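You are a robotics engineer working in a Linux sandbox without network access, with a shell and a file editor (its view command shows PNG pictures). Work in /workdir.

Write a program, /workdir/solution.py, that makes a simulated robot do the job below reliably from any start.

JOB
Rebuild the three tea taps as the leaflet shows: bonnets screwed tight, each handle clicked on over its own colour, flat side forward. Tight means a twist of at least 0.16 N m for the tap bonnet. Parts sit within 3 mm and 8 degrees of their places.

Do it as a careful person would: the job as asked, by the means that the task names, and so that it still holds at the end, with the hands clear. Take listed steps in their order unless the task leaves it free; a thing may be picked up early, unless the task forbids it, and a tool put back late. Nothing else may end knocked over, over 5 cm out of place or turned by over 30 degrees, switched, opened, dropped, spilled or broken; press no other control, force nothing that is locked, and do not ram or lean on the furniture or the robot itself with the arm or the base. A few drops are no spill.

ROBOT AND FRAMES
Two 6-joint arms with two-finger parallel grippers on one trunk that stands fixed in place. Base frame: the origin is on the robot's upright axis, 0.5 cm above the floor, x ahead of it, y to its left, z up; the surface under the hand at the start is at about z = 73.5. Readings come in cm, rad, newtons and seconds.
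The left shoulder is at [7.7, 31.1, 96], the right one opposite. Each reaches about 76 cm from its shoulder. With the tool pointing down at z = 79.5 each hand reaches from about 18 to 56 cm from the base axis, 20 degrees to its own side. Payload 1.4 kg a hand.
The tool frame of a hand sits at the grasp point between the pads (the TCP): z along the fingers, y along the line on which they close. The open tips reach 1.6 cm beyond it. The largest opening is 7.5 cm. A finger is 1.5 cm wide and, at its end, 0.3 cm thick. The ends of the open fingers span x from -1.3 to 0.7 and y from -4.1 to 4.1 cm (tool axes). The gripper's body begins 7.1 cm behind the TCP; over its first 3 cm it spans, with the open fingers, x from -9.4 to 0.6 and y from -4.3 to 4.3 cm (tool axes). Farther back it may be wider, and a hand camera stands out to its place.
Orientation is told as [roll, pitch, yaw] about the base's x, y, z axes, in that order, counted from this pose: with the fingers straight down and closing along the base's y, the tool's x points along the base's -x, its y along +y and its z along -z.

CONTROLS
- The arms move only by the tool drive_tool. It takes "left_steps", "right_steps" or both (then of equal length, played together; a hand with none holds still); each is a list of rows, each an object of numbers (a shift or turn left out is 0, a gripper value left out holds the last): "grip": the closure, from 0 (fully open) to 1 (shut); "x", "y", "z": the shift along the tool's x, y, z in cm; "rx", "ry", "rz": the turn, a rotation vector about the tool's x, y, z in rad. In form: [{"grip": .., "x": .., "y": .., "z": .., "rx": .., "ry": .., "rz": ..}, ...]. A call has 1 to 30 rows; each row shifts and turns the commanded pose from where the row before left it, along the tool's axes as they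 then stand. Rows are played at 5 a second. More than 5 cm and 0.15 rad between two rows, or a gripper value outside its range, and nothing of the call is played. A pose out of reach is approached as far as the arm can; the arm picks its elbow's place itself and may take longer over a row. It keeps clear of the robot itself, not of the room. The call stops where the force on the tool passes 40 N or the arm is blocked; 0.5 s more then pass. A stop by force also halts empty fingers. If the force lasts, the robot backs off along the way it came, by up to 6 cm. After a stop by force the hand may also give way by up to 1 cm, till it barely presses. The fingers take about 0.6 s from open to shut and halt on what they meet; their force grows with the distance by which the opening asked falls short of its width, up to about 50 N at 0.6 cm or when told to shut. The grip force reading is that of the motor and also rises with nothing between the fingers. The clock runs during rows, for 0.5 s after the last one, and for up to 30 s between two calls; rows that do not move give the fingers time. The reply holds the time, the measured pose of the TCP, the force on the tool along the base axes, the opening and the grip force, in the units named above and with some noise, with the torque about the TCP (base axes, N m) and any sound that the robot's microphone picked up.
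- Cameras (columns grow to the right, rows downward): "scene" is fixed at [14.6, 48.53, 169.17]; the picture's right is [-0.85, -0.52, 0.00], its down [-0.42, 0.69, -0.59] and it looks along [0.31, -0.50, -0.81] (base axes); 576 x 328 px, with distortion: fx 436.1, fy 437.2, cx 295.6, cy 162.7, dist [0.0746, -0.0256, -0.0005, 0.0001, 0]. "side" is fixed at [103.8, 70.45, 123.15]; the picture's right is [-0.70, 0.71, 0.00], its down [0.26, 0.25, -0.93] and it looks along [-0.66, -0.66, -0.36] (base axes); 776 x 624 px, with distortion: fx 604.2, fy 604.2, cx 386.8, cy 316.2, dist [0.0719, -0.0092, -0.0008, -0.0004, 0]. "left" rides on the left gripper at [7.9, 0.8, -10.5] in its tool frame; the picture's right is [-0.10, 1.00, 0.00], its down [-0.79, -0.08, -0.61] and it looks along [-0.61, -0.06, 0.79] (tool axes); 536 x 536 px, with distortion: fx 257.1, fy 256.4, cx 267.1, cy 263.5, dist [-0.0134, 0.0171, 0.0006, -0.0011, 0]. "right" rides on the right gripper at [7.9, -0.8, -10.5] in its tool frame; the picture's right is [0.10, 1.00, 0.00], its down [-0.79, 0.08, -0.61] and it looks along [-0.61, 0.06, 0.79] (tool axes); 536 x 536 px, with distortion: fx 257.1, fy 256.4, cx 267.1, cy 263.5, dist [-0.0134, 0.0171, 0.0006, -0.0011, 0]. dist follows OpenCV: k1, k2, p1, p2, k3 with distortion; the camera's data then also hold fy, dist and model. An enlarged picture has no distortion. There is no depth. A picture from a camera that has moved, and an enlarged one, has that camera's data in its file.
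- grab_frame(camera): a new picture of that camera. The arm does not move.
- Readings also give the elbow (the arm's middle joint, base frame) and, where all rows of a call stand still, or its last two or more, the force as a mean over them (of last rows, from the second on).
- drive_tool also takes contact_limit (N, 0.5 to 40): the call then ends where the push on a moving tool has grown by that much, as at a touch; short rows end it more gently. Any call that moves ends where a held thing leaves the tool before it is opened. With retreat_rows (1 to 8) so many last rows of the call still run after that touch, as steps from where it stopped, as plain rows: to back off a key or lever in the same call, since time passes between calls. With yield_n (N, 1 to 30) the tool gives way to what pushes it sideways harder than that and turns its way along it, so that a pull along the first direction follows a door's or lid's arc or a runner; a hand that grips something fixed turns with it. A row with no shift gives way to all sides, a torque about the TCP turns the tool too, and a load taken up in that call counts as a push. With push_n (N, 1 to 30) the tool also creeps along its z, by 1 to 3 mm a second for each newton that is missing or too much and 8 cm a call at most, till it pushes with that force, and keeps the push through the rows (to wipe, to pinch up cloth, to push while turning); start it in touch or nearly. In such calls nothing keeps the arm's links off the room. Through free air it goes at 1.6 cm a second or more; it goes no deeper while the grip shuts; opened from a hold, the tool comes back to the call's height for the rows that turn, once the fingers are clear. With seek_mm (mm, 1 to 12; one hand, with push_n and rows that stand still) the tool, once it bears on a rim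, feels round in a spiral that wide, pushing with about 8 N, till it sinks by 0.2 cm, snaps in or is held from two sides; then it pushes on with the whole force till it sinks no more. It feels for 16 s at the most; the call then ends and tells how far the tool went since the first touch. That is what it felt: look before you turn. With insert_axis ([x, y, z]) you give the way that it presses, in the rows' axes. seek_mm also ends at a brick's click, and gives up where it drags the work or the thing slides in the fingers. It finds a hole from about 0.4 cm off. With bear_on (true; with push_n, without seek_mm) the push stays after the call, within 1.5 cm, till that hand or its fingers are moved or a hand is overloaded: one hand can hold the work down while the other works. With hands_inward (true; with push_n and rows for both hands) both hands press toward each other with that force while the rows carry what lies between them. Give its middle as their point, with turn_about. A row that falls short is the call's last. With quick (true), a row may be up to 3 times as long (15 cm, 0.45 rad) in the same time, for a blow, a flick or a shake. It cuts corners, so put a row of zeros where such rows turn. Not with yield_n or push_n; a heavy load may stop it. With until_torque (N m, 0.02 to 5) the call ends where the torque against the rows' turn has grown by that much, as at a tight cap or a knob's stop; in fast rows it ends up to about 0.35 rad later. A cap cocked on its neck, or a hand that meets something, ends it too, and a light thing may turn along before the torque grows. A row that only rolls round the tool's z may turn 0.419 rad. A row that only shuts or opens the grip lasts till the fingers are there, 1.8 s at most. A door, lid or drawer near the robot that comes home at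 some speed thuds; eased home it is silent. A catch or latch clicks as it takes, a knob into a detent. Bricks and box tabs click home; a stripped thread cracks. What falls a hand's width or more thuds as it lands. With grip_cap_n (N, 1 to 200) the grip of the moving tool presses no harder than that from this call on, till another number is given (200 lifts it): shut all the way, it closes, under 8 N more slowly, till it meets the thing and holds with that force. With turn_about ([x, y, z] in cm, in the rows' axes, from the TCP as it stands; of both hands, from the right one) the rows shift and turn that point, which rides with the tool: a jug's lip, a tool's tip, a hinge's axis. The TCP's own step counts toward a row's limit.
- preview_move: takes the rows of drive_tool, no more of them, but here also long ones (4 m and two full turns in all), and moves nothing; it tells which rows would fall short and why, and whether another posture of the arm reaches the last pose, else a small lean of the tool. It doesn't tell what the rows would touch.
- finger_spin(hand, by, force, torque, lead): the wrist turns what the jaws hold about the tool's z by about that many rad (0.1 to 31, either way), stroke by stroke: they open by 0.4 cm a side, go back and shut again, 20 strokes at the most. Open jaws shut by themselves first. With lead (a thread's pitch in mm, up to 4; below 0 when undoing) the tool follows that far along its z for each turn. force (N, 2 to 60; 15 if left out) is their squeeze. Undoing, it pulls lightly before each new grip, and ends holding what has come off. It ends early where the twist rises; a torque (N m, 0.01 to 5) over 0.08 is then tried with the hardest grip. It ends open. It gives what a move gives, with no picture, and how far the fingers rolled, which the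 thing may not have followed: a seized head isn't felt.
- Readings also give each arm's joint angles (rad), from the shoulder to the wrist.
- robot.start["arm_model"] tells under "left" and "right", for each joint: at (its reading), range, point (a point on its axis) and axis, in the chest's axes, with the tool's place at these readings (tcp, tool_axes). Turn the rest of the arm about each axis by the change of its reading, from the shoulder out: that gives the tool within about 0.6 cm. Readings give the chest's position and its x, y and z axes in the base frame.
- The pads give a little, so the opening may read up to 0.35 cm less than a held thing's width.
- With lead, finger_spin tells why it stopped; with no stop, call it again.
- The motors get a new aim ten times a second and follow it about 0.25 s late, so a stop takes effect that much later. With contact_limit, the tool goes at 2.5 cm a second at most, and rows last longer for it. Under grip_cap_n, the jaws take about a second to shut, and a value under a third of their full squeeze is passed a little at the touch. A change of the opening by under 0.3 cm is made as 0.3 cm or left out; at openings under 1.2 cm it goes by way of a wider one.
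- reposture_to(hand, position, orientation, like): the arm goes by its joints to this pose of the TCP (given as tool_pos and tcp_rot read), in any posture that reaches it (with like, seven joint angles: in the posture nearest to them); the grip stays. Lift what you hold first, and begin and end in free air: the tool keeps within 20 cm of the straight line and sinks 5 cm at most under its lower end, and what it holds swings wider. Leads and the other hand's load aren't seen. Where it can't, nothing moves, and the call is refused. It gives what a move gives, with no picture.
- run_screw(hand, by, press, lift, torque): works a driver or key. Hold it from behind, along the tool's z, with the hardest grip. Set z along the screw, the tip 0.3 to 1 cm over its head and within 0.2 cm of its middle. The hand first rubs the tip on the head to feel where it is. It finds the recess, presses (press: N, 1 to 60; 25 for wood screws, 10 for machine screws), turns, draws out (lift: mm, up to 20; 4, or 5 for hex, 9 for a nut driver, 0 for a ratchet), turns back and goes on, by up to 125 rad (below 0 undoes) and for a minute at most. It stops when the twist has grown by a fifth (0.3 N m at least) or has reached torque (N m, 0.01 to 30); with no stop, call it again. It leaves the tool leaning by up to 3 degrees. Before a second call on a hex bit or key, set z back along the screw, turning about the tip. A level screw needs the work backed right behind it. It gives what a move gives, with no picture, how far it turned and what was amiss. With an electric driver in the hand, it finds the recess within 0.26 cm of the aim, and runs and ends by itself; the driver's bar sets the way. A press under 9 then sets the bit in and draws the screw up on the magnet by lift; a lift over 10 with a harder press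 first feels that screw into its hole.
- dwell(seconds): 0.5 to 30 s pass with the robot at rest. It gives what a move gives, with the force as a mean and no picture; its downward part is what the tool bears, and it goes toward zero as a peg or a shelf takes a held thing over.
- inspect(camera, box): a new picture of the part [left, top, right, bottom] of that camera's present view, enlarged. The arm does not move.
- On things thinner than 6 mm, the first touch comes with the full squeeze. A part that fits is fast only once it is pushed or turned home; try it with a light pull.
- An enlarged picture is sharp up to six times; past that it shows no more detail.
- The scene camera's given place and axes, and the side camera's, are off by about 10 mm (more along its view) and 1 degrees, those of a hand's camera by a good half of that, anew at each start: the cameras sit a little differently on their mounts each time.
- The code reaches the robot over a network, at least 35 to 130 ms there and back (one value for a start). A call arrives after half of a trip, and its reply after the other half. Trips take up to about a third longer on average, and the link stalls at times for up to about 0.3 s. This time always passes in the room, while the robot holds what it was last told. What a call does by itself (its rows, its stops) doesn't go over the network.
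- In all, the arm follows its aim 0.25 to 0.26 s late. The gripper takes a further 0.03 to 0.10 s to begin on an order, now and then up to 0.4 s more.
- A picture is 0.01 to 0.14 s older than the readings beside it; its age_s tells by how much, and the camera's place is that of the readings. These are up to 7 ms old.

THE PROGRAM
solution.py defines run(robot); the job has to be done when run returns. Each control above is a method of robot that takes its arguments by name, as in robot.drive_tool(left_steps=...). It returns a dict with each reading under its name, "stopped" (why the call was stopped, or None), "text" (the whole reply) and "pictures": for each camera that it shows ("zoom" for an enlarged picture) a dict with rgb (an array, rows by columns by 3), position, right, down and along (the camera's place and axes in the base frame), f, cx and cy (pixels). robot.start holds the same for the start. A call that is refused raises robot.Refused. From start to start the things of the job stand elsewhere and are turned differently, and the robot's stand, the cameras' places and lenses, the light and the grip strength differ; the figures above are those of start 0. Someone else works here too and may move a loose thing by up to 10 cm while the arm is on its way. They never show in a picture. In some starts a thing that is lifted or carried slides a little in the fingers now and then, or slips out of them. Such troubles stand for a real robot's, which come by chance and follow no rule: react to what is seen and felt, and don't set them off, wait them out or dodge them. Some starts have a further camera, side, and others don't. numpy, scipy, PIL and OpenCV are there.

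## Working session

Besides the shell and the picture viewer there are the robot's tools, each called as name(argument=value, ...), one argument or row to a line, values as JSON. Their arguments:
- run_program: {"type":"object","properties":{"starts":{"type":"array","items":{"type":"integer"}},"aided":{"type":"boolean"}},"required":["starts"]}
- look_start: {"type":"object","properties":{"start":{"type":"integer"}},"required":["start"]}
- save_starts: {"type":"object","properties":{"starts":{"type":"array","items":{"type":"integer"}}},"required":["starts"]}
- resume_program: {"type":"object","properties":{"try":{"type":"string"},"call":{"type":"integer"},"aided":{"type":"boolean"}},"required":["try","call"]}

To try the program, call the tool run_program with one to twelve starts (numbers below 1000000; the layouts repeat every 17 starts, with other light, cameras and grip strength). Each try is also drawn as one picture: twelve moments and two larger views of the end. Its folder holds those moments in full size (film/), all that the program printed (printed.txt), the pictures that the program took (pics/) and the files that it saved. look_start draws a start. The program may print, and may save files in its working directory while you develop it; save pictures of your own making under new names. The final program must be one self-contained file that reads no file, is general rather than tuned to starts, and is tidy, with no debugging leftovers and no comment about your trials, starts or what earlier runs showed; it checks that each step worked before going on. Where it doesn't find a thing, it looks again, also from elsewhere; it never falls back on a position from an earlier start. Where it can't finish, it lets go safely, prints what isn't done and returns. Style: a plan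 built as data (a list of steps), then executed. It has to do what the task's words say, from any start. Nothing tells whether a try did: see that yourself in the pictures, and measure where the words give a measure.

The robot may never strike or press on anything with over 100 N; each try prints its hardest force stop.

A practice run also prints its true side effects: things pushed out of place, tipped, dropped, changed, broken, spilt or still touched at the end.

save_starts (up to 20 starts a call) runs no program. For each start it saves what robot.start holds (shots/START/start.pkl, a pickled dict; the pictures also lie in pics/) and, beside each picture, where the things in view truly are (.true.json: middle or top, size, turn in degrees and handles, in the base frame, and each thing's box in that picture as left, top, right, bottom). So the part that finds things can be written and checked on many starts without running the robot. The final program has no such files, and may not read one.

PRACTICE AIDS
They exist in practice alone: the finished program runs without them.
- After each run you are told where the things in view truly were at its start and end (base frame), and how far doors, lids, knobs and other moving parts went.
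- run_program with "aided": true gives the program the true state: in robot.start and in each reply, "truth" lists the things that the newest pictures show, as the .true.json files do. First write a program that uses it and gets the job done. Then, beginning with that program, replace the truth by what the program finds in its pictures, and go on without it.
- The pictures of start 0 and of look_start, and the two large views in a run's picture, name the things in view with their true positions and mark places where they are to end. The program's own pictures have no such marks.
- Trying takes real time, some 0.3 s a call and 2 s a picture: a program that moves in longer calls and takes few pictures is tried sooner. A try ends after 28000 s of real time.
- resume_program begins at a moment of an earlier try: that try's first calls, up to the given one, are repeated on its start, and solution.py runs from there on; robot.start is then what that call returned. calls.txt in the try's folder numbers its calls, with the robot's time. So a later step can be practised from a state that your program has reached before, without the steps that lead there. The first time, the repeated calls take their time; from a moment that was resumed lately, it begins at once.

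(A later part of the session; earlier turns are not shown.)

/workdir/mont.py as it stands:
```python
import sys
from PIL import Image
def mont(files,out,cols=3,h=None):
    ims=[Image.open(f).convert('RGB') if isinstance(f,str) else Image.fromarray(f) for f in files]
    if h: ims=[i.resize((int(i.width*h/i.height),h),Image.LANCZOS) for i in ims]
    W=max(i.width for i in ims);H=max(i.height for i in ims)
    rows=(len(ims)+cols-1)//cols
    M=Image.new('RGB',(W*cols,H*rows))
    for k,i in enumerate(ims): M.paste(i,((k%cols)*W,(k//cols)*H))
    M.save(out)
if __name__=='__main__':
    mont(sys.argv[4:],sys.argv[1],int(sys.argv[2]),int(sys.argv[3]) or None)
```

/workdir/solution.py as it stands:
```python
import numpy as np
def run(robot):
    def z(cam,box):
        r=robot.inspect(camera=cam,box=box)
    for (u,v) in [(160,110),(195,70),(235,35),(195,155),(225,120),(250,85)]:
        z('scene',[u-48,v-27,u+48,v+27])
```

```bash
cd /workdir; P=runs/003_start11/pics; python3 mont.py tmp/a.png 3 0 $P/00[1-6]_zoom.png;  python3 mont.py tmp/d.png 4 400 $(for i in 1 2 3 4 5 6; do echo shots/$i/pics/000_left.png shots/$i/pics/000_right.png; done); cat shots/*/pics/*.true.json | grep -o '"name": "[^"]*"' | sort | uniq -c;  cat shots/*/pics/*.true.json | grep -o '{"name": "blue[^}]*}' | head
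```

```text
      4 "name": "blue drain board"
     12 "name": "blue peg board"
     68 "name": "green tap handle"
     52 "name": "kitchen roll"
     68 "name": "red tap handle"
    204 "name": "rubber seat plug"
    204 "name": "steel spring"
    204 "name": "tap bonnet"
    204 "name": "white stem"
     68 "name": "yellow tap handle"
{"name": "blue peg board", "centre": [41.6, -38.1, 74.0], "size": [17.0, 19.0, 1.8], "yaw": -115.0, "tilt": 0, "foot_top_z": [73.1, 74.9]}
{"name": "blue peg board", "centre": [41.6, -38.1, 74.0], "size": [17.0, 19.0, 1.8], "yaw": -115.0, "tilt": 0, "foot_top_z": [73.1, 74.9], "box": [60, 149, 191, 280]}
{"name": "blue peg board", "centre": [41.6, -38.1, 74.0], "size": [17.0, 19.0, 1.8], "yaw": -115.0, "tilt": 0, "foot_top_z": [73.1, 74.9], "box": [275, 90, 357, 139]}
{"name": "blue peg board", "centre": [41.6, -38.1, 74.0], "size": [17.0, 19.0, 1.8], "yaw": -115.0, "tilt": 0, "foot_top_z": [73.1, 74.9], "box": [397, 463, 657, 613]}
{"name": "blue peg board", "centre": [44.6, -33.5, 74.0], "size": [17.0, 19.0, 1.8], "yaw": -115.0, "tilt": 0, "foot_top_z": [73.1, 74.9]}
{"name": "blue peg board", "centre": [44.6, -33.5, 74.0], "size": [17.0, 19.0, 1.8], "yaw": -115.0, "tilt": 0, "foot_top_z": [73.1, 74.9], "box": [261, 184, 398, 296]}
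{"name": "blue peg board", "centre": [44.6, -33.5, 74.0], "size": [17.0, 19.0, 1.8], "yaw": -115.0, "tilt": 0, "foot_top_z": [73.1, 74.9], "box": [313, 82, 399, 147]}
{"name": "blue peg board", "centre": [44.6, -33.5, 74.0], "size": [17.0, 19.0, 1.8], "yaw": -115.0, "tilt": 0, "foot_top_z": [73.1, 74.9], "box": [418, 467, 686, 589]}
{"name": "blue peg board", "centre": [44.0, -36.1, 75.7], "size": [17.0, 19.0, 1.8], "yaw": -113.0, "tilt": 0, "foot_top_z": [74.8, 76.6]}
{"name": "blue peg board", "centre": [44.0, -36.1, 75.7], "size": [17.0, 19.0, 1.8], "yaw": -113.0, "tilt": 0, "foot_top_z": [74.8, 76.6], "box": [54, 133, 193, 272]}
```

View /workdir/tmp/a.png

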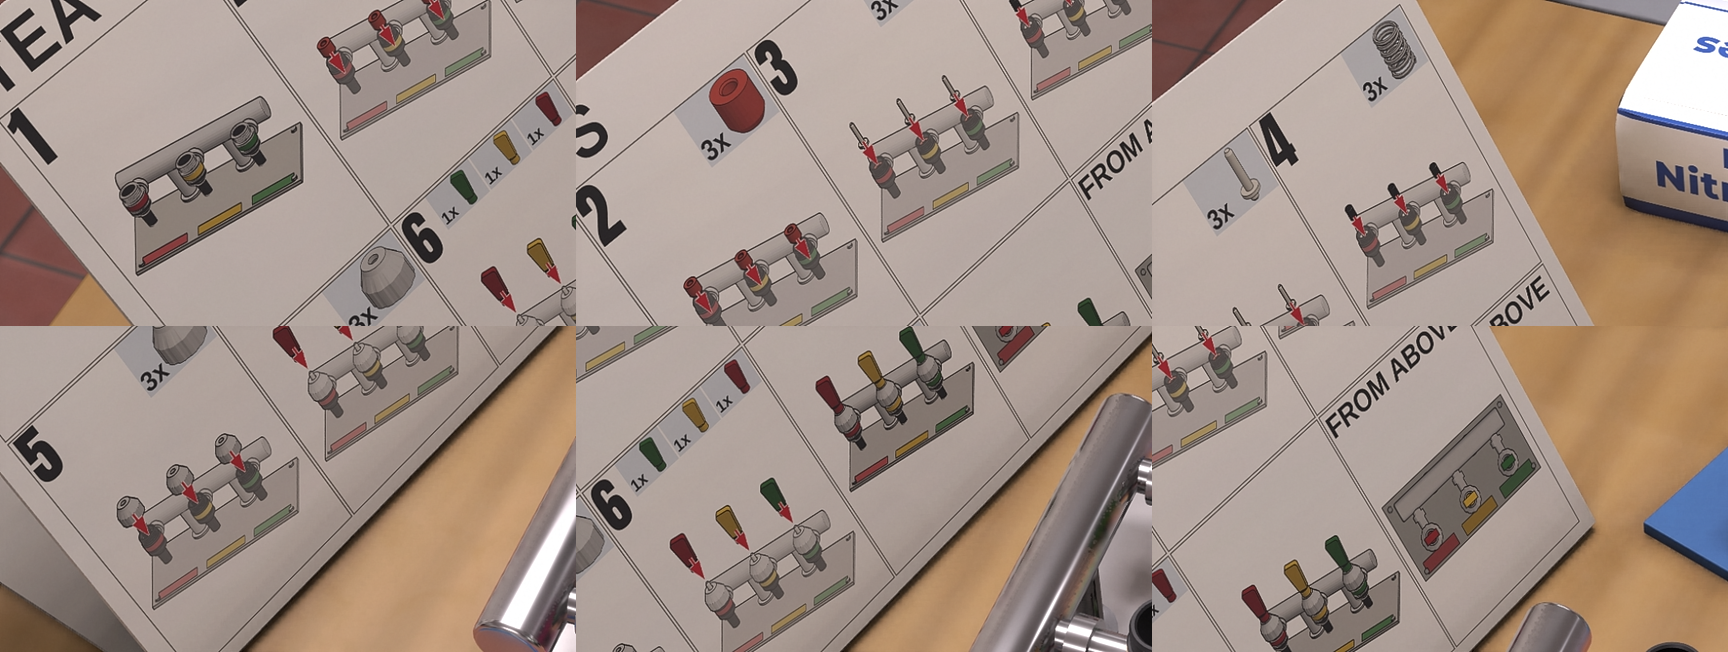

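View /workdir/tmp/d.png

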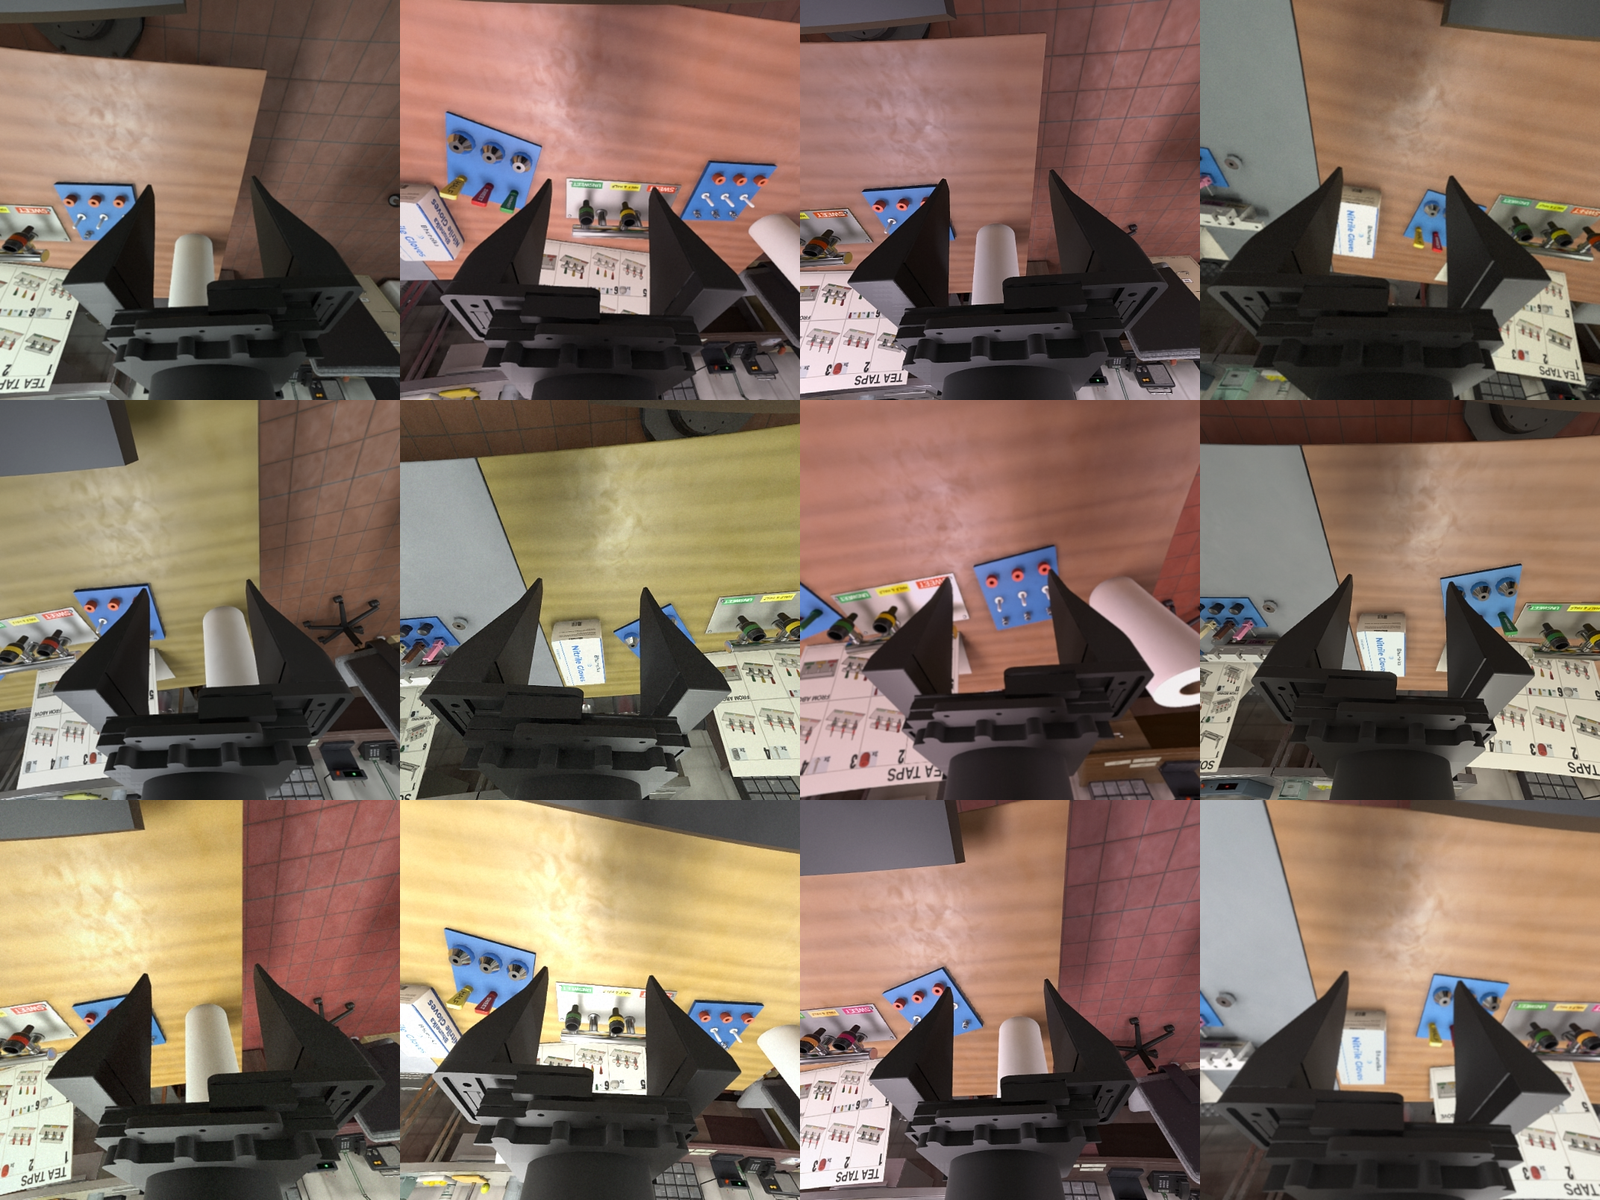

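View /workdir/runs/004_start4/pics/000_side.png

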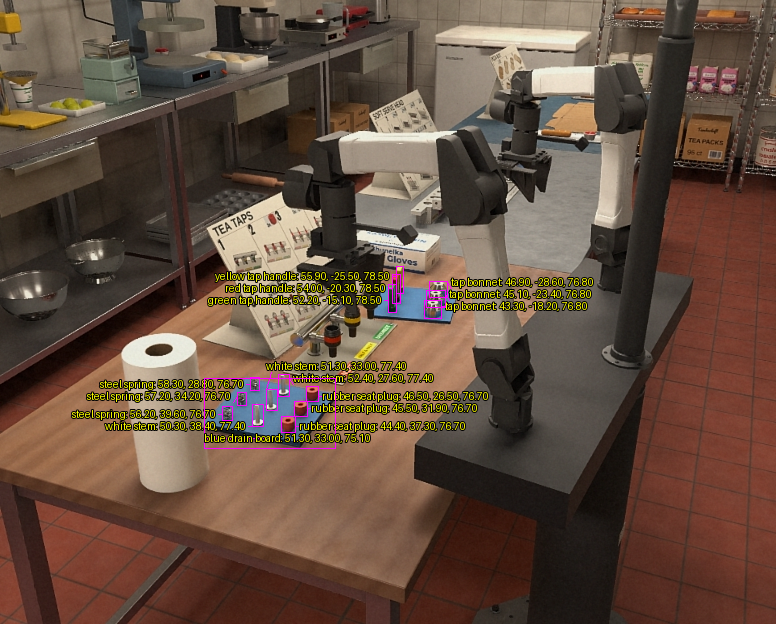

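```bash
cd /workdir; mkdir -p dev; cat > dev/base0.py <<'E'
import numpy as np, cv2, time, pickle
from scipy.spatial.transform import Rotation as Rot
np.set_printoptions(precision=3,suppress=True,linewidth=200)
DOWN=np.diag([-1.,1.,-1.])
def rotv(v): return Rot.from_rotvec(v).as_matrix()
def logr(R): return Rot.from_matrix(R).as_rotvec()
def rpy(a): return Rot.from_euler('xyz',a).as_matrix()@DOWN
def ori(yaw,tilt): return rpy([0,-np.radians(tilt),np.radians(yaw)])
LOG=[]
class Arm:
    def __init__(s,robot,side):
        s.robot=robot;s.side=side;s.take(robot.start);s.cp=s.p.copy();s.cR=s.R.copy()
    def take(s,r):
        s.r=r;s.p=np.array(r[s.side+'_tool_pos']);s.R=rpy(r[s.side+'_tcp_rot']);s.q=np.array(r[s.side+'_joint angles'])
        s.f=np.array(r[s.side+'_ft_force']);s.w=r[s.side+'_grip_width']
    def rows(s,p,R,step=3.,turn=.12):
        p=np.array(p,float);w=logr(s.cR.T@R);n=int(max(1,np.ceil(np.linalg.norm(p-s.cp)/step),np.ceil(np.linalg.norm(w)/turn)))
        d=(p-s.cp)/n;out=[]
        for i in range(n):
            l=s.cR.T@d;out.append(dict(zip(['x','y','z','rx','ry','rz'],map(float,[*l,*(w/n)]))))
            s.cp=s.cp+d;s.cR=s.cR@rotv(w/n)
        return out
    def play(s,rows,**k):
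        for i in range(0,len(rows),30):
            r=s.robot.drive_tool(**{s.side+'_steps':rows[i:i+30]},**k);s.take(r)
            LOG.append(dict(kind='move',side=s.side,cp=s.cp.copy(),cR=s.cR.copy(),r={a:b for a,b in r.items() if a!='pictures'}))
        return r
    def go(s,p,R=None,step=3.,hold=0,**k):
        return s.play(s.rows(p,s.cR if R is None else R,step)+[{}]*hold,**k)
    def show(s,tag=''):
        print(tag,'t',s.r['time'],'cmd',s.cp,'err',s.p-s.cp,'rot',np.degrees(logr(s.R@s.cR.T)),'F',s.f,'w',s.w,s.r['stopped'])
    def pic(s,box=None,cam=None,tag=''):
        cam=cam or s.side
        r=s.robot.inspect(camera=cam,box=[int(b) for b in box]) if box is not None else s.robot.grab_frame(camera=cam)
        p=list(r['pictures'].values())[0]
        LOG.append(dict(kind='pic',cam=cam,pic=dict(p),p=s.p,R=s.R,q=s.q,w=s.w,tag=tag,box=box,truth=r.get('truth')))
        return p
def save(): pickle.dump(LOG,open('log.pkl','wb'))
E
cat dev/base0.py - > solution.py <<'E'
def run(robot):
    L=Arm(robot,'left');R=Arm(robot,'right')
    t=time.time()
    for i in range(2):
        r=L.play([{}]);L.show('zero')
    print(r['text'],r.keys(),r['pictures'].keys(),time.time()-t)
    L.go([40,20,98],ori(-20,15));L.show('go')
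    for i in range(2):
        r=L.play([{}]*3);L.show('zero')
    print(r['text'])
    r=robot.grab_frame(camera='left');print(r['text'],r.keys())
    for ax in range(3):
        for sg in [1,-1]:
            for i in range(8):
                L.go(L.cp+np.eye(3)[ax]*.15*sg);L.show('s%d'%ax)
    print(time.time()-t)
    L.go([42,0,92],ori(-35,25));L.show('go');L.pic()
    for g in [.3,.6,.8,1,0]:
        L.play([{'grip':g}]);L.show('g%.1f'%g);L.pic()
    L.pic(cam='side');L.pic(cam='scene')
    print(robot.preview_move(left_steps=[{'x':-30}])['text'])
    print(time.time()-t)
    save()
E
```

```text
(no output)
```

run_program(
  starts=[0],
  aided=true,
)

```text
start 0: the program ran to its end; ended at 55 s after 69 calls; force stops 0; side effects: none; picture: runs/005_start0/film.png
truly, at the start (base frame, cm): rubber seat plug middle [45.0, 25.1, 75.7], turned -89.0 degrees; white stem middle [51.0, 25.2, 76.3], turned -89.0 degrees; steel spring middle [57.0, 25.2, 75.7], turned -89.0 degrees; rubber seat plug middle [45.1, 19.6, 75.7], turned -89.0 degrees; white stem middle [51.1, 19.7, 76.3], turned -89.0 degrees; steel spring middle [57.1, 19.7, 75.7], turned -89.0 degrees; rubber seat plug middle [45.1, 14.1, 75.7], turned -89.0 degrees; white stem middle [51.1, 14.2, 76.3], turned -89.0 degrees; steel spring middle [57.1, 14.2, 75.7], turned -89.0 degrees; tap bonnet middle [50.8, -27.1, 75.8], turned -61.0 degrees; red tap handle middle [61.7, -27.3, 77.5], turned -61.0 degrees; tap bonnet middle [53.4, -31.9, 75.8], turned -61.0 degrees; yellow tap handle middle [64.4, -32.1, 77.5], turned -61.0 degrees; tap bonnet middle [56.0, -36.7, 75.8], turned -61.0 degrees; green tap handle middle [59.1, -22.5, 77.5], turned -61.0 degrees; kitchen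 roll middle [60.6, 46.2, 85.0], turned -91.0 degrees
truly, at the end (base frame, cm): rubber seat plug middle [45.0, 25.1, 75.7], turned -89.0 degrees; white stem middle [51.0, 25.2, 76.3], turned -89.0 degrees; steel spring middle [57.0, 25.2, 75.7], turned -89.0 degrees; rubber seat plug middle [45.1, 19.6, 75.7], turned -89.0 degrees; white stem middle [51.1, 19.7, 76.3], turned -89.0 degrees; steel spring middle [57.1, 19.7, 75.7], turned -89.0 degrees; rubber seat plug middle [45.1, 14.1, 75.7], turned -89.0 degrees; white stem middle [51.1, 14.2, 76.3], turned -89.0 degrees; steel spring middle [57.1, 14.2, 75.7], turned -89.0 degrees; tap bonnet middle [50.8, -27.1, 75.8], turned -61.0 degrees; red tap handle middle [61.7, -27.3, 77.5], turned -61.0 degrees; tap bonnet middle [53.4, -31.9, 75.8], turned -61.0 degrees; yellow tap handle middle [64.4, -32.1, 77.5], turned -61.0 degrees; tap bonnet middle [56.0, -36.7, 75.8], turned -61.0 degrees; green tap handle middle [59.1, -22.5, 77.5], turned -61.0 degrees; blue drain board middle [51.1, 19.7, 74.1], turned -89.0 degrees
rot [-0.231  0.499 -0.213] F [-1.1  0.3 -1.3] w 7.5 None
s2 t 35.9 cmd [40.   20.   98.45] err [-0.13  0.05 -0.33] rot [-0.231  0.499 -0.213] F [-1.1  0.3 -1.6] w 7.5 None
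s2 t 36.8 cmd [40.  20.  98.6] err [-0.05  0.06 -0.26] rot [-0.289  0.337 -0.214] F [-0.5  0.  -1.6] w 7.5 None
s2 t 37.6 cmd [40.   20.   98.75] err [-0.06 -0.   -0.23] rot [-0.329  0.23  -0.214] F [-1.2  0.3 -1.1] w 7.5 None
s2 t 38.4 cmd [40.  20.  98.9] err [-0.03 -0.   -0.21] rot [-0.329  0.23  -0.214] F [-1.3  0.6 -0.3] w 7.5 None
s2 t 39.2 cmd [40.   20.   99.05] err [-0.09 -0.01 -0.3 ] rot [-0.289  0.337 -0.214] F [-1.2  0.5 -1.8] w 7.5 None
s2 t 40.1 cmd [40.  20.  99.2] err [-0.05 -0.02 -0.15] rot [-0.329  0.23  -0.214] F [-1.3  0.2 -2. ] w 7.5 None
s2 t 40.9 cmd [40.   20.   99.05] err [-0.06 -0.05  0.  ] rot [-0.329  0.23  -0.214] F [-0.8  0.4 -0.5] w 7.5 None
s2 t 41.7 cmd [40.  20.  98.9] err [-0.06 -0.05  0.15] rot [-0.368  0.122 -0.215] F [0.4 0.  0.2] w 7.5 None
s2 t 42.6 cmd [40.   20.   98.75] err [-0.04 -0.05  0.19] rot [-0.368  0.122 -0.215] F [1.  0.3 0.5] w 7.5 None
s2 t 43.4 cmd [40.  20.  98.6] err [-0.04 -0.05  0.25] rot [-0.329  0.23  -0.214] F [0.4 0.1 0.1] w 7.5 None
s2 t 44.2 cmd [40.   20.   98.45] err [-0.11 -0.05  0.27] rot [-0.289  0.337 -0.214] F [0.9 0.3 1. ] w 7.5 None
s2 t 45.0 cmd [40.  20.  98.3] err [-0.12 -0.03  0.22] rot [-0.289  0.337 -0.214] F [ 1.4 -0.5  0.3] w 7.5 None
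s2 t 45.9 cmd [40.   20.   98.15] err [-0.05 -0.04  0.24] rot [-0.329  0.23  -0.214] F [0.7 0.2 1.3] w 7.5 None
s2 t 46.7 cmd [40. 20. 98.] err [-0.   -0.08  0.32] rot [-0.348  0.176 -0.214] F [ 2.  -0.2  0.6] w 7.5 None
27.51315689086914
go t 48.8 cmd [42.  0. 92.] err [-0.41  0.24  0.14] rot [ 0.06   0.54  -0.013] F [-2.1  2.   0.2] w 7.5 None
g0.3 t 49.9 cmd [42.  0. 92.] err [-0.37  0.19  0.18] rot [-0.104  0.305 -0.014] F [-0.4  1.3 -0.7] w 5.3 None
g0.6 t 51.1 cmd [42.  0. 92.] err [-0.29  0.1   0.15] rot [-0.018  0.246 -0.08 ] F [-1.7  1.6 -0.1] w 3.01 None
g0.8 t 52.3 cmd [42.  0. 92.] err [-0.24  0.03  0.16] rot [-0.084  0.152 -0.08 ] F [-1.4  1.3 -0.2] w 1.5 None
g1.0 t 53.4 cmd [42.  0. 92.] err [-0.23  0.06  0.16] rot [-0.041  0.122 -0.056] F [-0.4  1.1 -0.3] w 0.0 None
g0.0 t 54.8 cmd [42.  0. 92.] err [-0.14  0.03  0.17] rot [-0.074  0.075 -0.056] F [-1.   0.6 -0.9] w 7.49 None
left hand would fall short: row 1 (row 1: the arm can't take that pose from this posture; short by 21.8 cm and 0.0 rad; no clear posture reaches the last pose from here)
37.95031118392944
```

```bash
cd /workdir; D=$(ls -d runs/* | tail -1); ls $D $D/pics; cat $D/printed.txt
```

```text
runs/005_start0:
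calls.txt
film
film.png
log.pkl
pics
printed.txt
solution.py

runs/005_start0/pics:
000_left.json
000_left.png
000_right.json
000_right.png
000_scene.json
000_scene.png
000_side.json
000_side.png
007_left.json
007_left.png
064_left.json
064_left.png
066_left.json
066_left.png
069_left.json
069_left.png
071_left.json
071_left.png
073_left.json
073_left.png
075_left.json
075_left.png
076_side.json
076_side.png
077_scene.json
077_scene.png
zero t 0.8 cmd [26.65 46.11 99.23] err [-0.01  0.    0.  ] rot [0. 0. 0.] F [-0.5 -0.4 -0.2] w 7.5 None
zero t 1.6 cmd [26.65 46.11 99.23] err [-0.01  0.    0.  ] rot [0. 0. 0.] F [ 0.  -0.5  0. ] w 7.5 None
time: 1.6
left_tool_pos: [26.64, 46.11, 99.23]
left_tcp_rot: [0.014, 0.002, 0.004]
left_ft_force: [0.0, -0.5, 0.0]
left_mean force: [0.11, 0.29, 0.1]
left_ft_torque: [-0.02, 0.03, 0.02]
left_grip_width: 7.5
left_gripper_force: 0.0
left_joint angles: [-0.565, 0.093, 0.0, 1.681, 1.363, 1.583, -0.562]
left_elbow: [9.72, 32.38, 122.3]
right_tool_pos: [26.24, -46.75, 99.15]
right_tcp_rot: [-0.016, 0.0, -0.003]
right_ft_force: [0.2, 0.9, 0.4]
right_mean force: [0.43, 0.03, 0.36]
right_ft_torque: [-0.04, -0.03, 0.0]
right_grip_width: 7.5
right_gripper_force: 0.1
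right_joint angles: [-0.59, 0.091, 0.0, 1.684, 1.358, 1.583, -0.586]
right_elbow: [9.59, -32.4, 122.3]
left joints allow a turn about the tool's z of: [1.396, -2.793]
chest position: [0.0, 0.0, 96.0]
chest axes: [[1.0, 0.0, 0.0], [0.0, 1.0, 0.0], [0.0, 0.0, 1.0]] dict_keys(['stopped', 'text', 'time', 'left_tool_pos', 'left_tcp_rot', 'left_ft_force', 'left_mean force', 'left_ft_torque', 'left_grip_width', 'left_gripper_force', 'left_joint angles', 'left_elbow', 'right_tool_pos', 'right_tcp_rot', 'right_ft_force', 'right_mean force', 'right_ft_torque', 'right_grip_width', 'right_gripper_force', 'right_joint angles', 'right_elbow', "left joints allow a turn about the tool's z of", 'chest position', 'chest axes', 'truth', 'pictures']) dict_keys([]) 0.9072692394256592
go t 4.3 cmd [40. 20. 98.] err [-0.45  0.31  0.04] rot [-0.152  0.714 -0.27 ] F [-2.5  1.2 -0.6] w 7.5 None
zero t 5.5 cmd [40. 20. 98.] err [-0.46  0.29  0.04] rot [-0.152  0.714 -0.27 ] F [-1.3  0.4 -0.6] w 7.5 None
zero t 6.7 cmd [40. 20. 98.] err [-0.46  0.29  0.04] rot [-0.152  0.714 -0.27 ] F [-1.1  0.4 -0.9] w 7.5 None
time: 6.7
left_tool_pos: [39.54, 20.29, 98.04]
left_tcp_rot: [-0.007, -0.251, -0.352]
left_ft_force: [-1.1, 0.4, -0.9]
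left_mean force: [-1.5, 0.77, -0.72]
left_ft_torque: [-0.02, -0.01, -0.02]
left_grip_width: 7.5
left_gripper_force: 0.0
left_joint angles: [0.279, 0.23, 0.0, 1.553, 1.108, 1.545, -0.072]
left_elbow: [13.69, 27.81, 121.7]
right_tool_pos: [26.24, -46.75, 99.15]
right_tcp_rot: [-0.016, 0.0, -0.003]
right_ft_force: [0.0, 0.7, -1.2]
right_mean force: [-0.01, 0.06, -0.01]
right_ft_torque: [0.01, 0.0, 0.03]
right_grip_width: 7.5
right_gripper_force: 0.0
right_joint angles: [-0.59, 0.091, 0.0, 1.684, 1.358, 1.583, -0.586]
right_elbow: [9.59, -32.4, 122.3]
left joints allow a turn about the tool's z of: [2.094, -2.094]
chest position: [0.0, 0.0, 96.0]
chest axes: [[1.0, 0.0, 0.0], [0.0, 1.0, 0.0], [0.0, 0.0, 1.0]]
taken dict_keys(['stopped', 'text', 'taken', 'truth', 'pictures'])
s0 t 7.7 cmd [40.15 20.   98.  ] err [-0.45  0.22  0.03] rot [-0.152  0.714 -0.27 ] F [-1.7  1.  -1.1] w 7.5 None
s0 t 8.5 cmd [40.3 20.  98. ] err [-0.43  0.19 -0.01] rot [-0.191  0.607 -0.27 ] F [-2.6  1.6 -1.9] w 7.5 None
s0 t 9.3 cmd [40.45 20.   98.  ] err [-0.43  0.16  0.07] rot [-0.23   0.499 -0.328] F [-1.3  0.9 -0.8] w 7.5 None
s0 t 10.2 cmd [40.6 20.  98. ] err [-0.41  0.11  0.  ] rot [-0.23   0.499 -0.328] F [-1.2  0.5 -0.6] w 7.5 None
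s0 t 11.0 cmd [40.75 20.   98.  ] err [-0.33  0.08  0.  ] rot [-0.269  0.392 -0.328] F [-2.4  0.7 -1.1] w 7.5 None
s0 t 11.8 cmd [40.9 20.  98. ] err [-0.3   0.03  0.  ] rot [-0.309  0.284 -0.329] F [-1.7  0.7 -1. ] w 7.5 None
s0 t 12.7 cmd [41.05 20.   98.  ] err [-0.36  0.04  0.05] rot [-0.309  0.284 -0.329] F [-1.3  0.9 -0.8] w 7.5 None
s0 t 13.5 cmd [41.2 20.  98. ] err [-0.24 -0.01  0.09] rot [-0.368  0.122 -0.215] F [-2.1  0.2 -1.1] w 7.5 None
s0 t 14.3 cmd [41.05 20.   98.  ] err [-0.11 -0.04  0.1 ] rot [-0.368  0.122 -0.215] F [ 0.2  0.8 -0.5] w 7.5 None
s0 t 15.2 cmd [40.9 20.  98. ] err [ 0.05 -0.08  0.07] rot [-0.368  0.122 -0.329] F [-0.9 -0.7 -0.1] w 7.5 None
s0 t 16.0 cmd [40.75 20.   98.  ] err [ 0.19 -0.09  0.07] rot [-0.387  0.069 -0.329] F [1.1 1.  0.4] w 7.5 None
s0 t 16.8 cmd [40.6 20.  98. ] err [ 0.22 -0.09 -0.05] rot [-0.289  0.338 -0.328] F [ 1.8 -0.4  1.2] w 7.5 None
s0 t 17.7 cmd [40.45 20.   98.  ] err [ 0.05 -0.01 -0.18] rot [-0.152  0.714 -0.327] F [1.1 1.1 0.3] w 7.5 None
s0 t 18.5 cmd [40.3 20.  98. ] err [ 0.04  0.02 -0.19] rot [-0.152  0.714 -0.213] F [1.4 0.6 0.4] w 7.5 None
s0 t 19.3 cmd [40.15 20.   98.  ] err [ 0.05  0.03 -0.18] rot [-0.113  0.822 -0.212] F [1.7 0.1 0.7] w 7.5 None
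s0 t 20.1 cmd [40. 20. 98.] err [ 0.02  0.07 -0.19] rot [-0.217  0.86  -0.241] F [2.  0.5 1.1] w 7.5 None
s1 t 21.0 cmd [40.   20.15 98.  ] err [-0.04 -0.03 -0.19] rot [-0.217  0.86  -0.241] F [1.6 0.2 1.5] w 7.5 None
s1 t 21.8 cmd [40.  20.3 98. ] err [-0.02 -0.12 -0.19] rot [-0.218  0.86  -0.127] F [ 1.3 -0.9  0.8] w 7.5 None
s1 t 22.6 cmd [40.   20.45 98.  ] err [-0.1  -0.15 -0.18] rot [-0.238  0.806 -0.012] F [ 0.6 -0.8  0.1] w 7.5 None
s1 t 23.5 cmd [40.  20.6 98. ] err [-0.07 -0.25 -0.19] rot [-0.134  0.768  0.017] F [ 1.  -0.5  0. ] w 7.5 None
s1 t 24.3 cmd [40.   20.75 98.  ] err [-0.06 -0.22 -0.19] rot [-0.134  0.768  0.017] F [ 1.4 -1.5  0.6] w 7.5 None
s1 t 25.1 cmd [40.  20.9 98. ] err [-0.11 -0.26 -0.28] rot [-0.095  0.876  0.017] F [ 1.7 -0.5  1. ] w 7.5 None
s1 t 26.0 cmd [40.   21.05 98.  ] err [-0.09 -0.29 -0.28] rot [0.009 0.838 0.046] F [ 0.3 -0.1  0.3] w 7.5 None
s1 t 26.8 cmd [40.  21.2 98. ] err [-0.03 -0.28 -0.26] rot [0.022 0.711 0.06 ] F [ 0.6 -0.4  0.9] w 7.5 None
s1 t 27.6 cmd [40.   21.05 98.  ] err [-0.04 -0.17 -0.25] rot [ 0.023  0.711 -0.054] F [ 2.3 -0.4  0.5] w 7.5 None
s1 t 28.4 cmd [40.  20.9 98. ] err [-0.08 -0.06 -0.26] rot [ 0.095  0.746 -0.154] F [ 1.2 -0.5 -0.1] w 7.5 None
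s1 t 29.3 cmd [40.   20.75 98.  ] err [-0.09  0.01 -0.25] rot [ 0.095  0.746 -0.154] F [0.6 0.9 0.2] w 7.5 None
s1 t 30.1 cmd [40.  20.6 98. ] err [-0.1   0.12 -0.25] rot [-0.009  0.784 -0.183] F [ 1.3  1.3 -0.1] w 7.5 None
s1 t 30.9 cmd [40.   20.45 98.  ] err [-0.13  0.07 -0.28] rot [-0.009  0.784 -0.183] F [ 0.4 -0.2  0.5] w 7.5 None
s1 t 31.8 cmd [40.  20.3 98. ] err [-0.17  0.08 -0.26] rot [-0.133  0.768 -0.212] F [-0.6  0.1 -0.3] w 7.5 None
s1 t 32.6 cmd [40.   20.15 98.  ] err [-0.22  0.12 -0.25] rot [-0.133  0.768 -0.212] F [ 0.3  0.  -0.2] w 7.5 None
s1 t 33.4 cmd [40. 20. 98.] err [-0.27  0.1  -0.25] rot [-0.133  0.768 -0.212] F [-0.7  0.3  0.1] w 7.5 None
s2 t 34.3 cmd [40.   20.   98.15] err [-0.27  0.1  -0.4 ] rot [-0.133  0.768 -0.212] F [-0.3  0.9 -0.8] w 7.5 None
s2 t 35.1 cmd [40.  20.  98.3] err [-0.1   0.1  -0.32] rot [-0.231  0.499 -0.213] F [-1.1  0.3 -1.3] w 7.5 None
s2 t 35.9 cmd [40.   20.   98.45] err [-0.13  0.05 -0.33] rot [-0.231  0.499 -0.213] F [-1.1  0.3 -1.6] w 7.5 None
s2 t 36.8 cmd [40.  20.  98.6] err [-0.05  0.06 -0.26] rot [-0.289  0.337 -0.214] F [-0.5  0.  -1.6] w 7.5 None
s2 t 37.6 cmd [40.   20.   98.75] err [-0.06 -0.   -0.23] rot [-0.329  0.23  -0.214] F [-1.2  0.3 -1.1] w 7.5 None
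s2 t 38.4 cmd [40.  20.  98.9] err [-0.03 -0.   -0.21] rot [-0.329  0.23  -0.214] F [-1.3  0.6 -0.3] w 7.5 None
s2 t 39.2 cmd [40.   20.   99.05] err [-0.09 -0.01 -0.3 ] rot [-0.289  0.337 -0.214] F [-1.2  0.5 -1.8] w 7.5 None
s2 t 40.1 cmd [40.  20.  99.2] err [-0.05 -0.02 -0.15] rot [-0.329  0.23  -0.214] F [-1.3  0.2 -2. ] w 7.5 None
s2 t 40.9 cmd [40.   20.   99.05] err [-0.06 -0.05  0.  ] rot [-0.329  0.23  -0.214] F [-0.8  0.4 -0.5] w 7.5 None
s2 t 41.7 cmd [40.  20.  98.9] err [-0.06 -0.05  0.15] rot [-0.368  0.122 -0.215] F [0.4 0.  0.2] w 7.5 None
s2 t 42.6 cmd [40.   20.   98.75] err [-0.04 -0.05  0.19] rot [-0.368  0.122 -0.215] F [1.  0.3 0.5] w 7.5 None
s2 t 43.4 cmd [40.  20.  98.6] err [-0.04 -0.05  0.25] rot [-0.329  0.23  -0.214] F [0.4 0.1 0.1] w 7.5 None
s2 t 44.2 cmd [40.   20.   98.45] err [-0.11 -0.05  0.27] rot [-0.289  0.337 -0.214] F [0.9 0.3 1. ] w 7.5 None
s2 t 45.0 cmd [40.  20.  98.3] err [-0.12 -0.03  0.22] rot [-0.289  0.337 -0.214] F [ 1.4 -0.5  0.3] w 7.5 None
s2 t 45.9 cmd [40.   20.   98.15] err [-0.05 -0.04  0.24] rot [-0.329  0.23  -0.214] F [0.7 0.2 1.3] w 7.5 None
s2 t 46.7 cmd [40. 20. 98.] err [-0.   -0.08  0.32] rot [-0.348  0.176 -0.214] F [ 2.  -0.2  0.6] w 7.5 None
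27.51315689086914
go t 48.8 cmd [42.  0. 92.] err [-0.41  0.24  0.14] rot [ 0.06   0.54  -0.013] F [-2.1  2.   0.2] w 7.5 None
g0.3 t 49.9 cmd [42.  0. 92.] err [-0.37  0.19  0.18] rot [-0.104  0.305 -0.014] F [-0.4  1.3 -0.7] w 5.3 None
g0.6 t 51.1 cmd [42.  0. 92.] err [-0.29  0.1   0.15] rot [-0.018  0.246 -0.08 ] F [-1.7  1.6 -0.1] w 3.01 None
g0.8 t 52.3 cmd [42.  0. 92.] err [-0.24  0.03  0.16] rot [-0.084  0.152 -0.08 ] F [-1.4  1.3 -0.2] w 1.5 None
g1.0 t 53.4 cmd [42.  0. 92.] err [-0.23  0.06  0.16] rot [-0.041  0.122 -0.056] F [-0.4  1.1 -0.3] w 0.0 None
g0.0 t 54.8 cmd [42.  0. 92.] err [-0.14  0.03  0.17] rot [-0.074  0.075 -0.056] F [-1.   0.6 -0.9] w 7.49 None
left hand would fall short: row 1 (row 1: the arm can't take that pose from this posture; short by 21.8 cm and 0.0 rad; no clear posture reaches the last pose from here)
37.95031118392944
```

```bash
cd /workdir; P=runs/005_start0/pics; python3 mont.py tmp/a.png 3 0 $P/007_left.png $P/06[49]_left.png $P/07[135]_left.png
```

```text
(no output)
```

View /workdir/tmp/a.png

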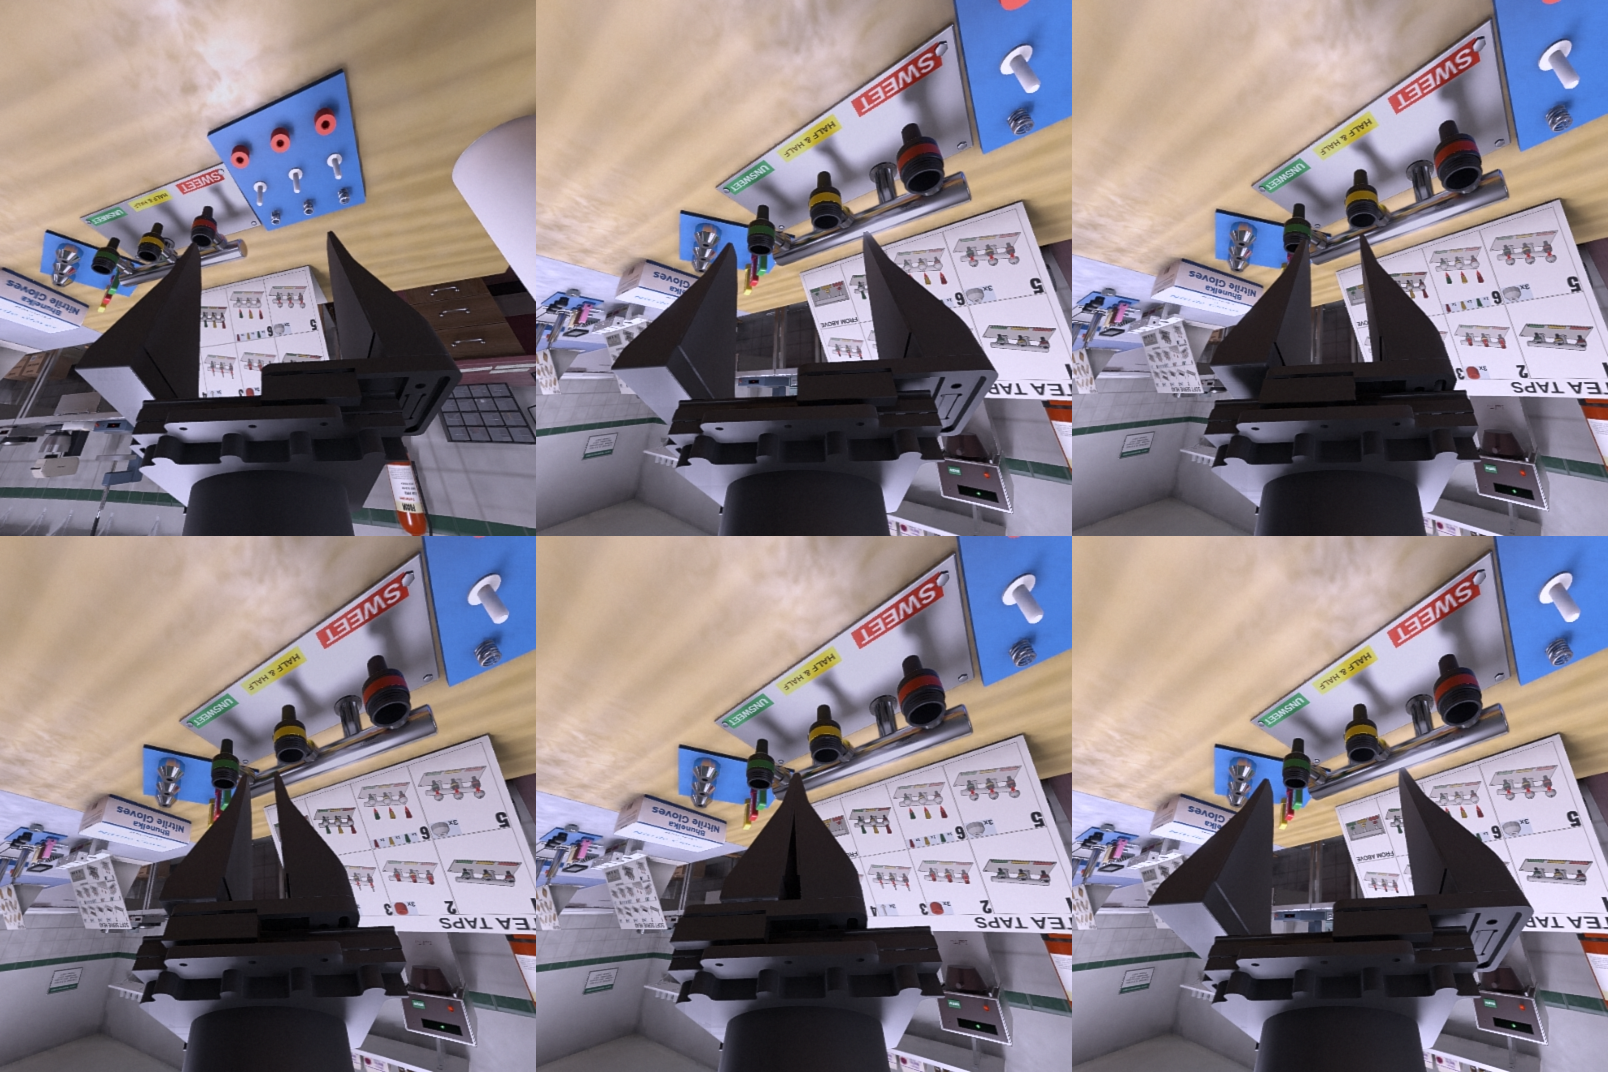

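View /workdir/runs/005_start0/pics/076_side.png

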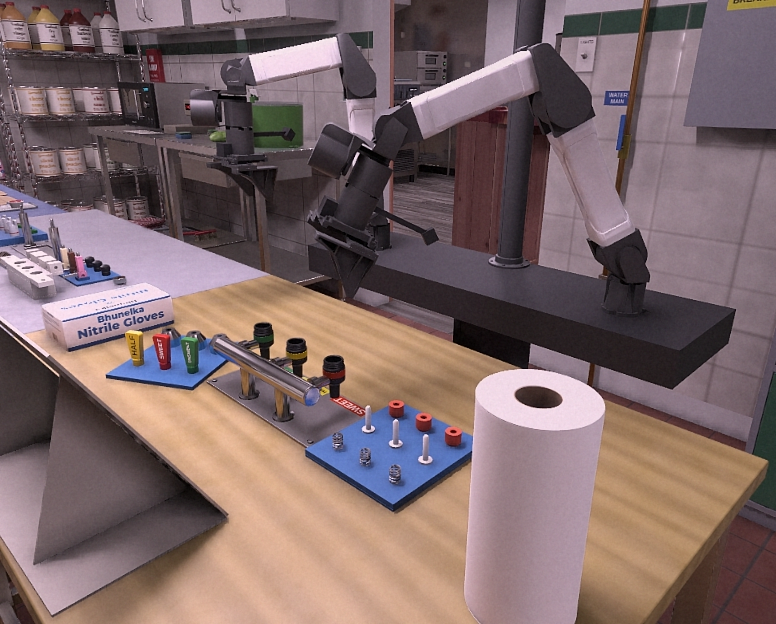

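```bash
cd /workdir; cat >> dev/base0.py <<'E'
class Kin:
    def __init__(s,start,side):
        m=start['arm_model'][side];k=[0,1,3,4,5,6];c=np.array(start['chest position'])
        s.at=np.array(m['at'])[k];s.pt=np.array(m['point'])[k]+c;s.ax=np.array(m['axis'])[k];s.ax/=np.linalg.norm(s.ax,axis=1)[:,None];s.rng=np.array(m['range'])[k]
        s.tcp=np.array(m['tcp'])+c;s.R0=Rot.from_matrix(np.array(m['tool_axes']).T).as_matrix()
    def fk(s,q):
        R=np.eye(3);t=np.zeros(3);P=[];A=[]
        E=Rot.from_rotvec(s.ax*(q-s.at)[:,None]).as_matrix()
        for i in range(6):
            P.append(R@s.pt[i]+t);A.append(R@s.ax[i])
            t=t+R@(s.pt[i]-E[i]@s.pt[i]);R=R@E[i]
        p=R@s.tcp+t;A=np.array(A);P=np.array(P)
        return p,R@s.R0,np.vstack([np.cross(A,p-P).T,A.T]),P
    def ik(s,p,R,q=None):
        q=s.at.copy() if q is None else q.copy();W=np.array([1,1,1,20,20,20.])
        for i in range(60):
            a,B,J,_=s.fk(q);e=np.r_[p-a,logr(R@B.T)]*W
            if np.linalg.norm(e)<1e-3: return q
            J=J*W[:,None];d=np.linalg.solve(J.T@J+.5*np.eye(6),J.T@e);d*=min(1,.3/np.abs(d).max())
            q=np.clip(q+d,s.rng[:,0],s.rng[:,1])
        return None
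def proj(p,X):
    d=np.array(X,float)-p['position'];z=d@p['along']
    return np.stack([p['cx']+p['f']*(d@p['right'])/z,p['cy']+p.get('fy',p['f'])*(d@p['down'])/z],-1)
def ray(p,uv):
    d=np.array(p['along'])+np.array(p['right'])*(uv[0]-p['cx'])/p['f']+np.array(p['down'])*(uv[1]-p['cy'])/p['f'];return d/np.linalg.norm(d)
def tri(obs):
    A=0;b=0
    for p,uv in obs:
        d=ray(p,uv);M=np.eye(3)-np.outer(d,d);A=A+M;b=b+M@p['position']
    return np.linalg.solve(A,b)
OUT=[]
def say(*a): open('out.txt','a').write(' '.join(map(str,a))+'\n')
E
sed -i "s/        print(tag,'t'/        say(tag,'t'/" dev/base0.py
cat > t.py <<'E'
import sys;sys.path.insert(0,'dev')
from base0 import *
import json
a=json.load(open('runs/002_start0/pics/002_zoom.json'));b=json.load(open('runs/002_start0/pics/007_zoom.json'))
for u,v in [((382,68),(269,121)),((318,152),(411,188)),((250,243),(573,265))]: print(tri([(a,u),(b,v)]))
st=pickle.load(open('shots/0/start.pkl','rb'));K=Kin(st,'left')
lg=pickle.load(open('runs/005_start0/log.pkl','rb'))
for e in lg[::8]:
    if e['kind']=='move':
        r=e['r'];q=np.array(r['left_joint angles'])[[0,1,3,4,5,6]];p,R,J,_=K.fk(q);print(p-r['left_tool_pos'],logr(R@rpy(r['left_tcp_rot']).T),K.ik(e['cp'],e['cR'])-K.ik(np.array(r['left_tool_pos']),rpy(r['left_tcp_rot'])))
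for z in [77,84,90,95]:
  o=[]
  for tilt in [-10,0,10,15,20,25,30,35,40,45]:
    r=40
    while (q:=K.ik(np.array([6+r,30,z]),ori(0,tilt))) is not None and q[2]>.3: r+=.25
    o.append(r)
  print(z,o)
E
python3 t.py
```

```text
[ 48.979 -13.588  83.011]
[48.956 -4.21  82.938]
[48.837  5.062 82.788]
[ 0.002 -0.017 -0.027] [-0.001  0.    -0.001] [ 0.  0. -0.  0.  0.  0.]
[ 0.001 -0.03   0.046] [-0.001 -0.002 -0.   ] [ 0.003  0.01  -0.012 -0.005  0.008  0.007]
[-0.044  0.003  0.016] [ 0.  0. -0.] [ 0.002 -0.013  0.016 -0.006  0.008  0.006]
[-0.04  -0.    -0.026] [ 0.     0.003 -0.001] [-0.004 -0.012  0.008 -0.008  0.004 -0.006]
[ 0.016 -0.003 -0.032] [-0.    -0.     0.001] [ 0.004 -0.007  0.    -0.006  0.006  0.006]
[ 0.012 -0.072  0.028] [-0.001 -0.002 -0.   ] [ 0.004 -0.001 -0.009  0.005  0.008  0.006]
[-0.01   0.001 -0.001] [-0.001 -0.001 -0.   ] [ 0.002 -0.002  0.012 -0.013  0.008  0.003]
77 [45.0, 49.0, 53.25, 55.5, 57.5, 59.75, 61.75, 63.75, 65.75, 67.5]
84 [43.25, 48.0, 52.0, 54.25, 56.5, 58.5, 60.75, 63.0, 65.0, 67.0]
90 [40, 45.5, 50.25, 52.25, 54.5, 56.75, 59.0, 61.25, 63.5, 65.75]
95 [40, 41.75, 47.75, 50.0, 52.25, 54.75, 57.0, 59.25, 61.75, 64.0]
```

```bash
cd /workdir; cat >> dev/base0.py <<'E'
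def zoomat(A,X,k,cam=None,tag='',full=None):
    full=full or A.last
    u=proj(full,X);h,w=full['rgb'].shape[:2];a=w/k/2;b=h/k/2
    u=np.clip(u,[a,b],[w-a,h-b]);return A.pic([u[0]-a,u[1]-b,u[0]+a,u[1]+b],cam=cam,tag=tag)
def wide(A,tag=''):
    A.last=A.pic([0,0,536,536],tag=tag);return A.last
E
cat dev/base0.py - > solution.py <<'E'
def run(robot):
    L=Arm(robot,'left');R=Arm(robot,'right')
    taps=[[48.9,5,82],[48.9,-4.2,82],[49,-13.5,82]]
    def view(A,p,yaw,tilt,zs,tag,pre=None):
        A.go(p,ori(yaw,tilt) if pre is None else pre,hold=1);A.show(tag);wide(A,tag)
        for X,k in zs: zoomat(A,X,k,tag=tag+'z')
    view(L,[43,21,92],0,0,[([45.1,19.6,76],4)],'b1')
    L.pic()
    view(L,[52,20,86],-10,10,[([51.1,19.6,76],3)],'b1')
    view(L,[57,20,84],-10,25,[([57.1,19.6,76],5),([51.1,19.6,76],3)],'b1')
    view(L,[50,20,84],-10,35,[([45.1,19.6,76],3),([51.1,19.6,76],3),([57.1,19.6,76],6)],'b1')
    L.go([48,15,92])
    view(L,[47,5,90],-30,5,[(taps[0],3)],'m')
    view(L,[48,5,88],-30,30,[(taps[0],2.5)],'m')
    view(L,[48,-4,89],-40,25,[(taps[1],2.5)],'m')
    view(L,[48,-13,89],-45,35,[(taps[2],2.5)],'m')
    view(L,[40,-2,89],0,30,[(taps[1],3)],'m')
    view(L,[36,0,84],-10,45,[(taps[1],3)],'m')
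    L.go([36,10,95],ori(-30,20))
    view(R,[45,-30,94],0,5,[([53.4,-31.9,76],3)],'b2')
    view(R,[53,-32,86],0,15,[([53.4,-31.9,76],4)],'b2')
    view(R,[58,-28,87],10,30,[([61.7,-27.3,77.5],3)],'b2')
    view(R,[48,-31,84],10,42,[([53.4,-31.9,76],4),([59.1,-22.5,77.5],5)],'b2')
    L.go([30,35,99],ori(0,0))
    R.go([46,-22,93],ori(20,10))
    view(R,[48,-13,90],20,0,[(taps[2],3)],'m')
    view(R,[48,-4,89],30,20,[(taps[1],2.5)],'m')
    view(R,[48,5,89],40,25,[(taps[0],2.5)],'m')
    view(R,[40,-4,100],10,5,[],'m')
    R.go([30,-25,95],ori(30,20))
    R.go([30,-10,88],ori(90,45))
    for yaw,tilt,g in [(0,0,0),(0,0,1),(-45,0,.6),(-90,0,.6),(-90,45,.6),(-135,0,.6),(-135,0,0)]:
        L.go([30,6,86],ori(yaw,tilt));L.play([{'grip':g}]);L.show();wide(L,'f');wide(R,'g');zoomat(R,L.p+[0,0,1.5],4,tag='gz')
    save()
E
```

```text
(no output)
```

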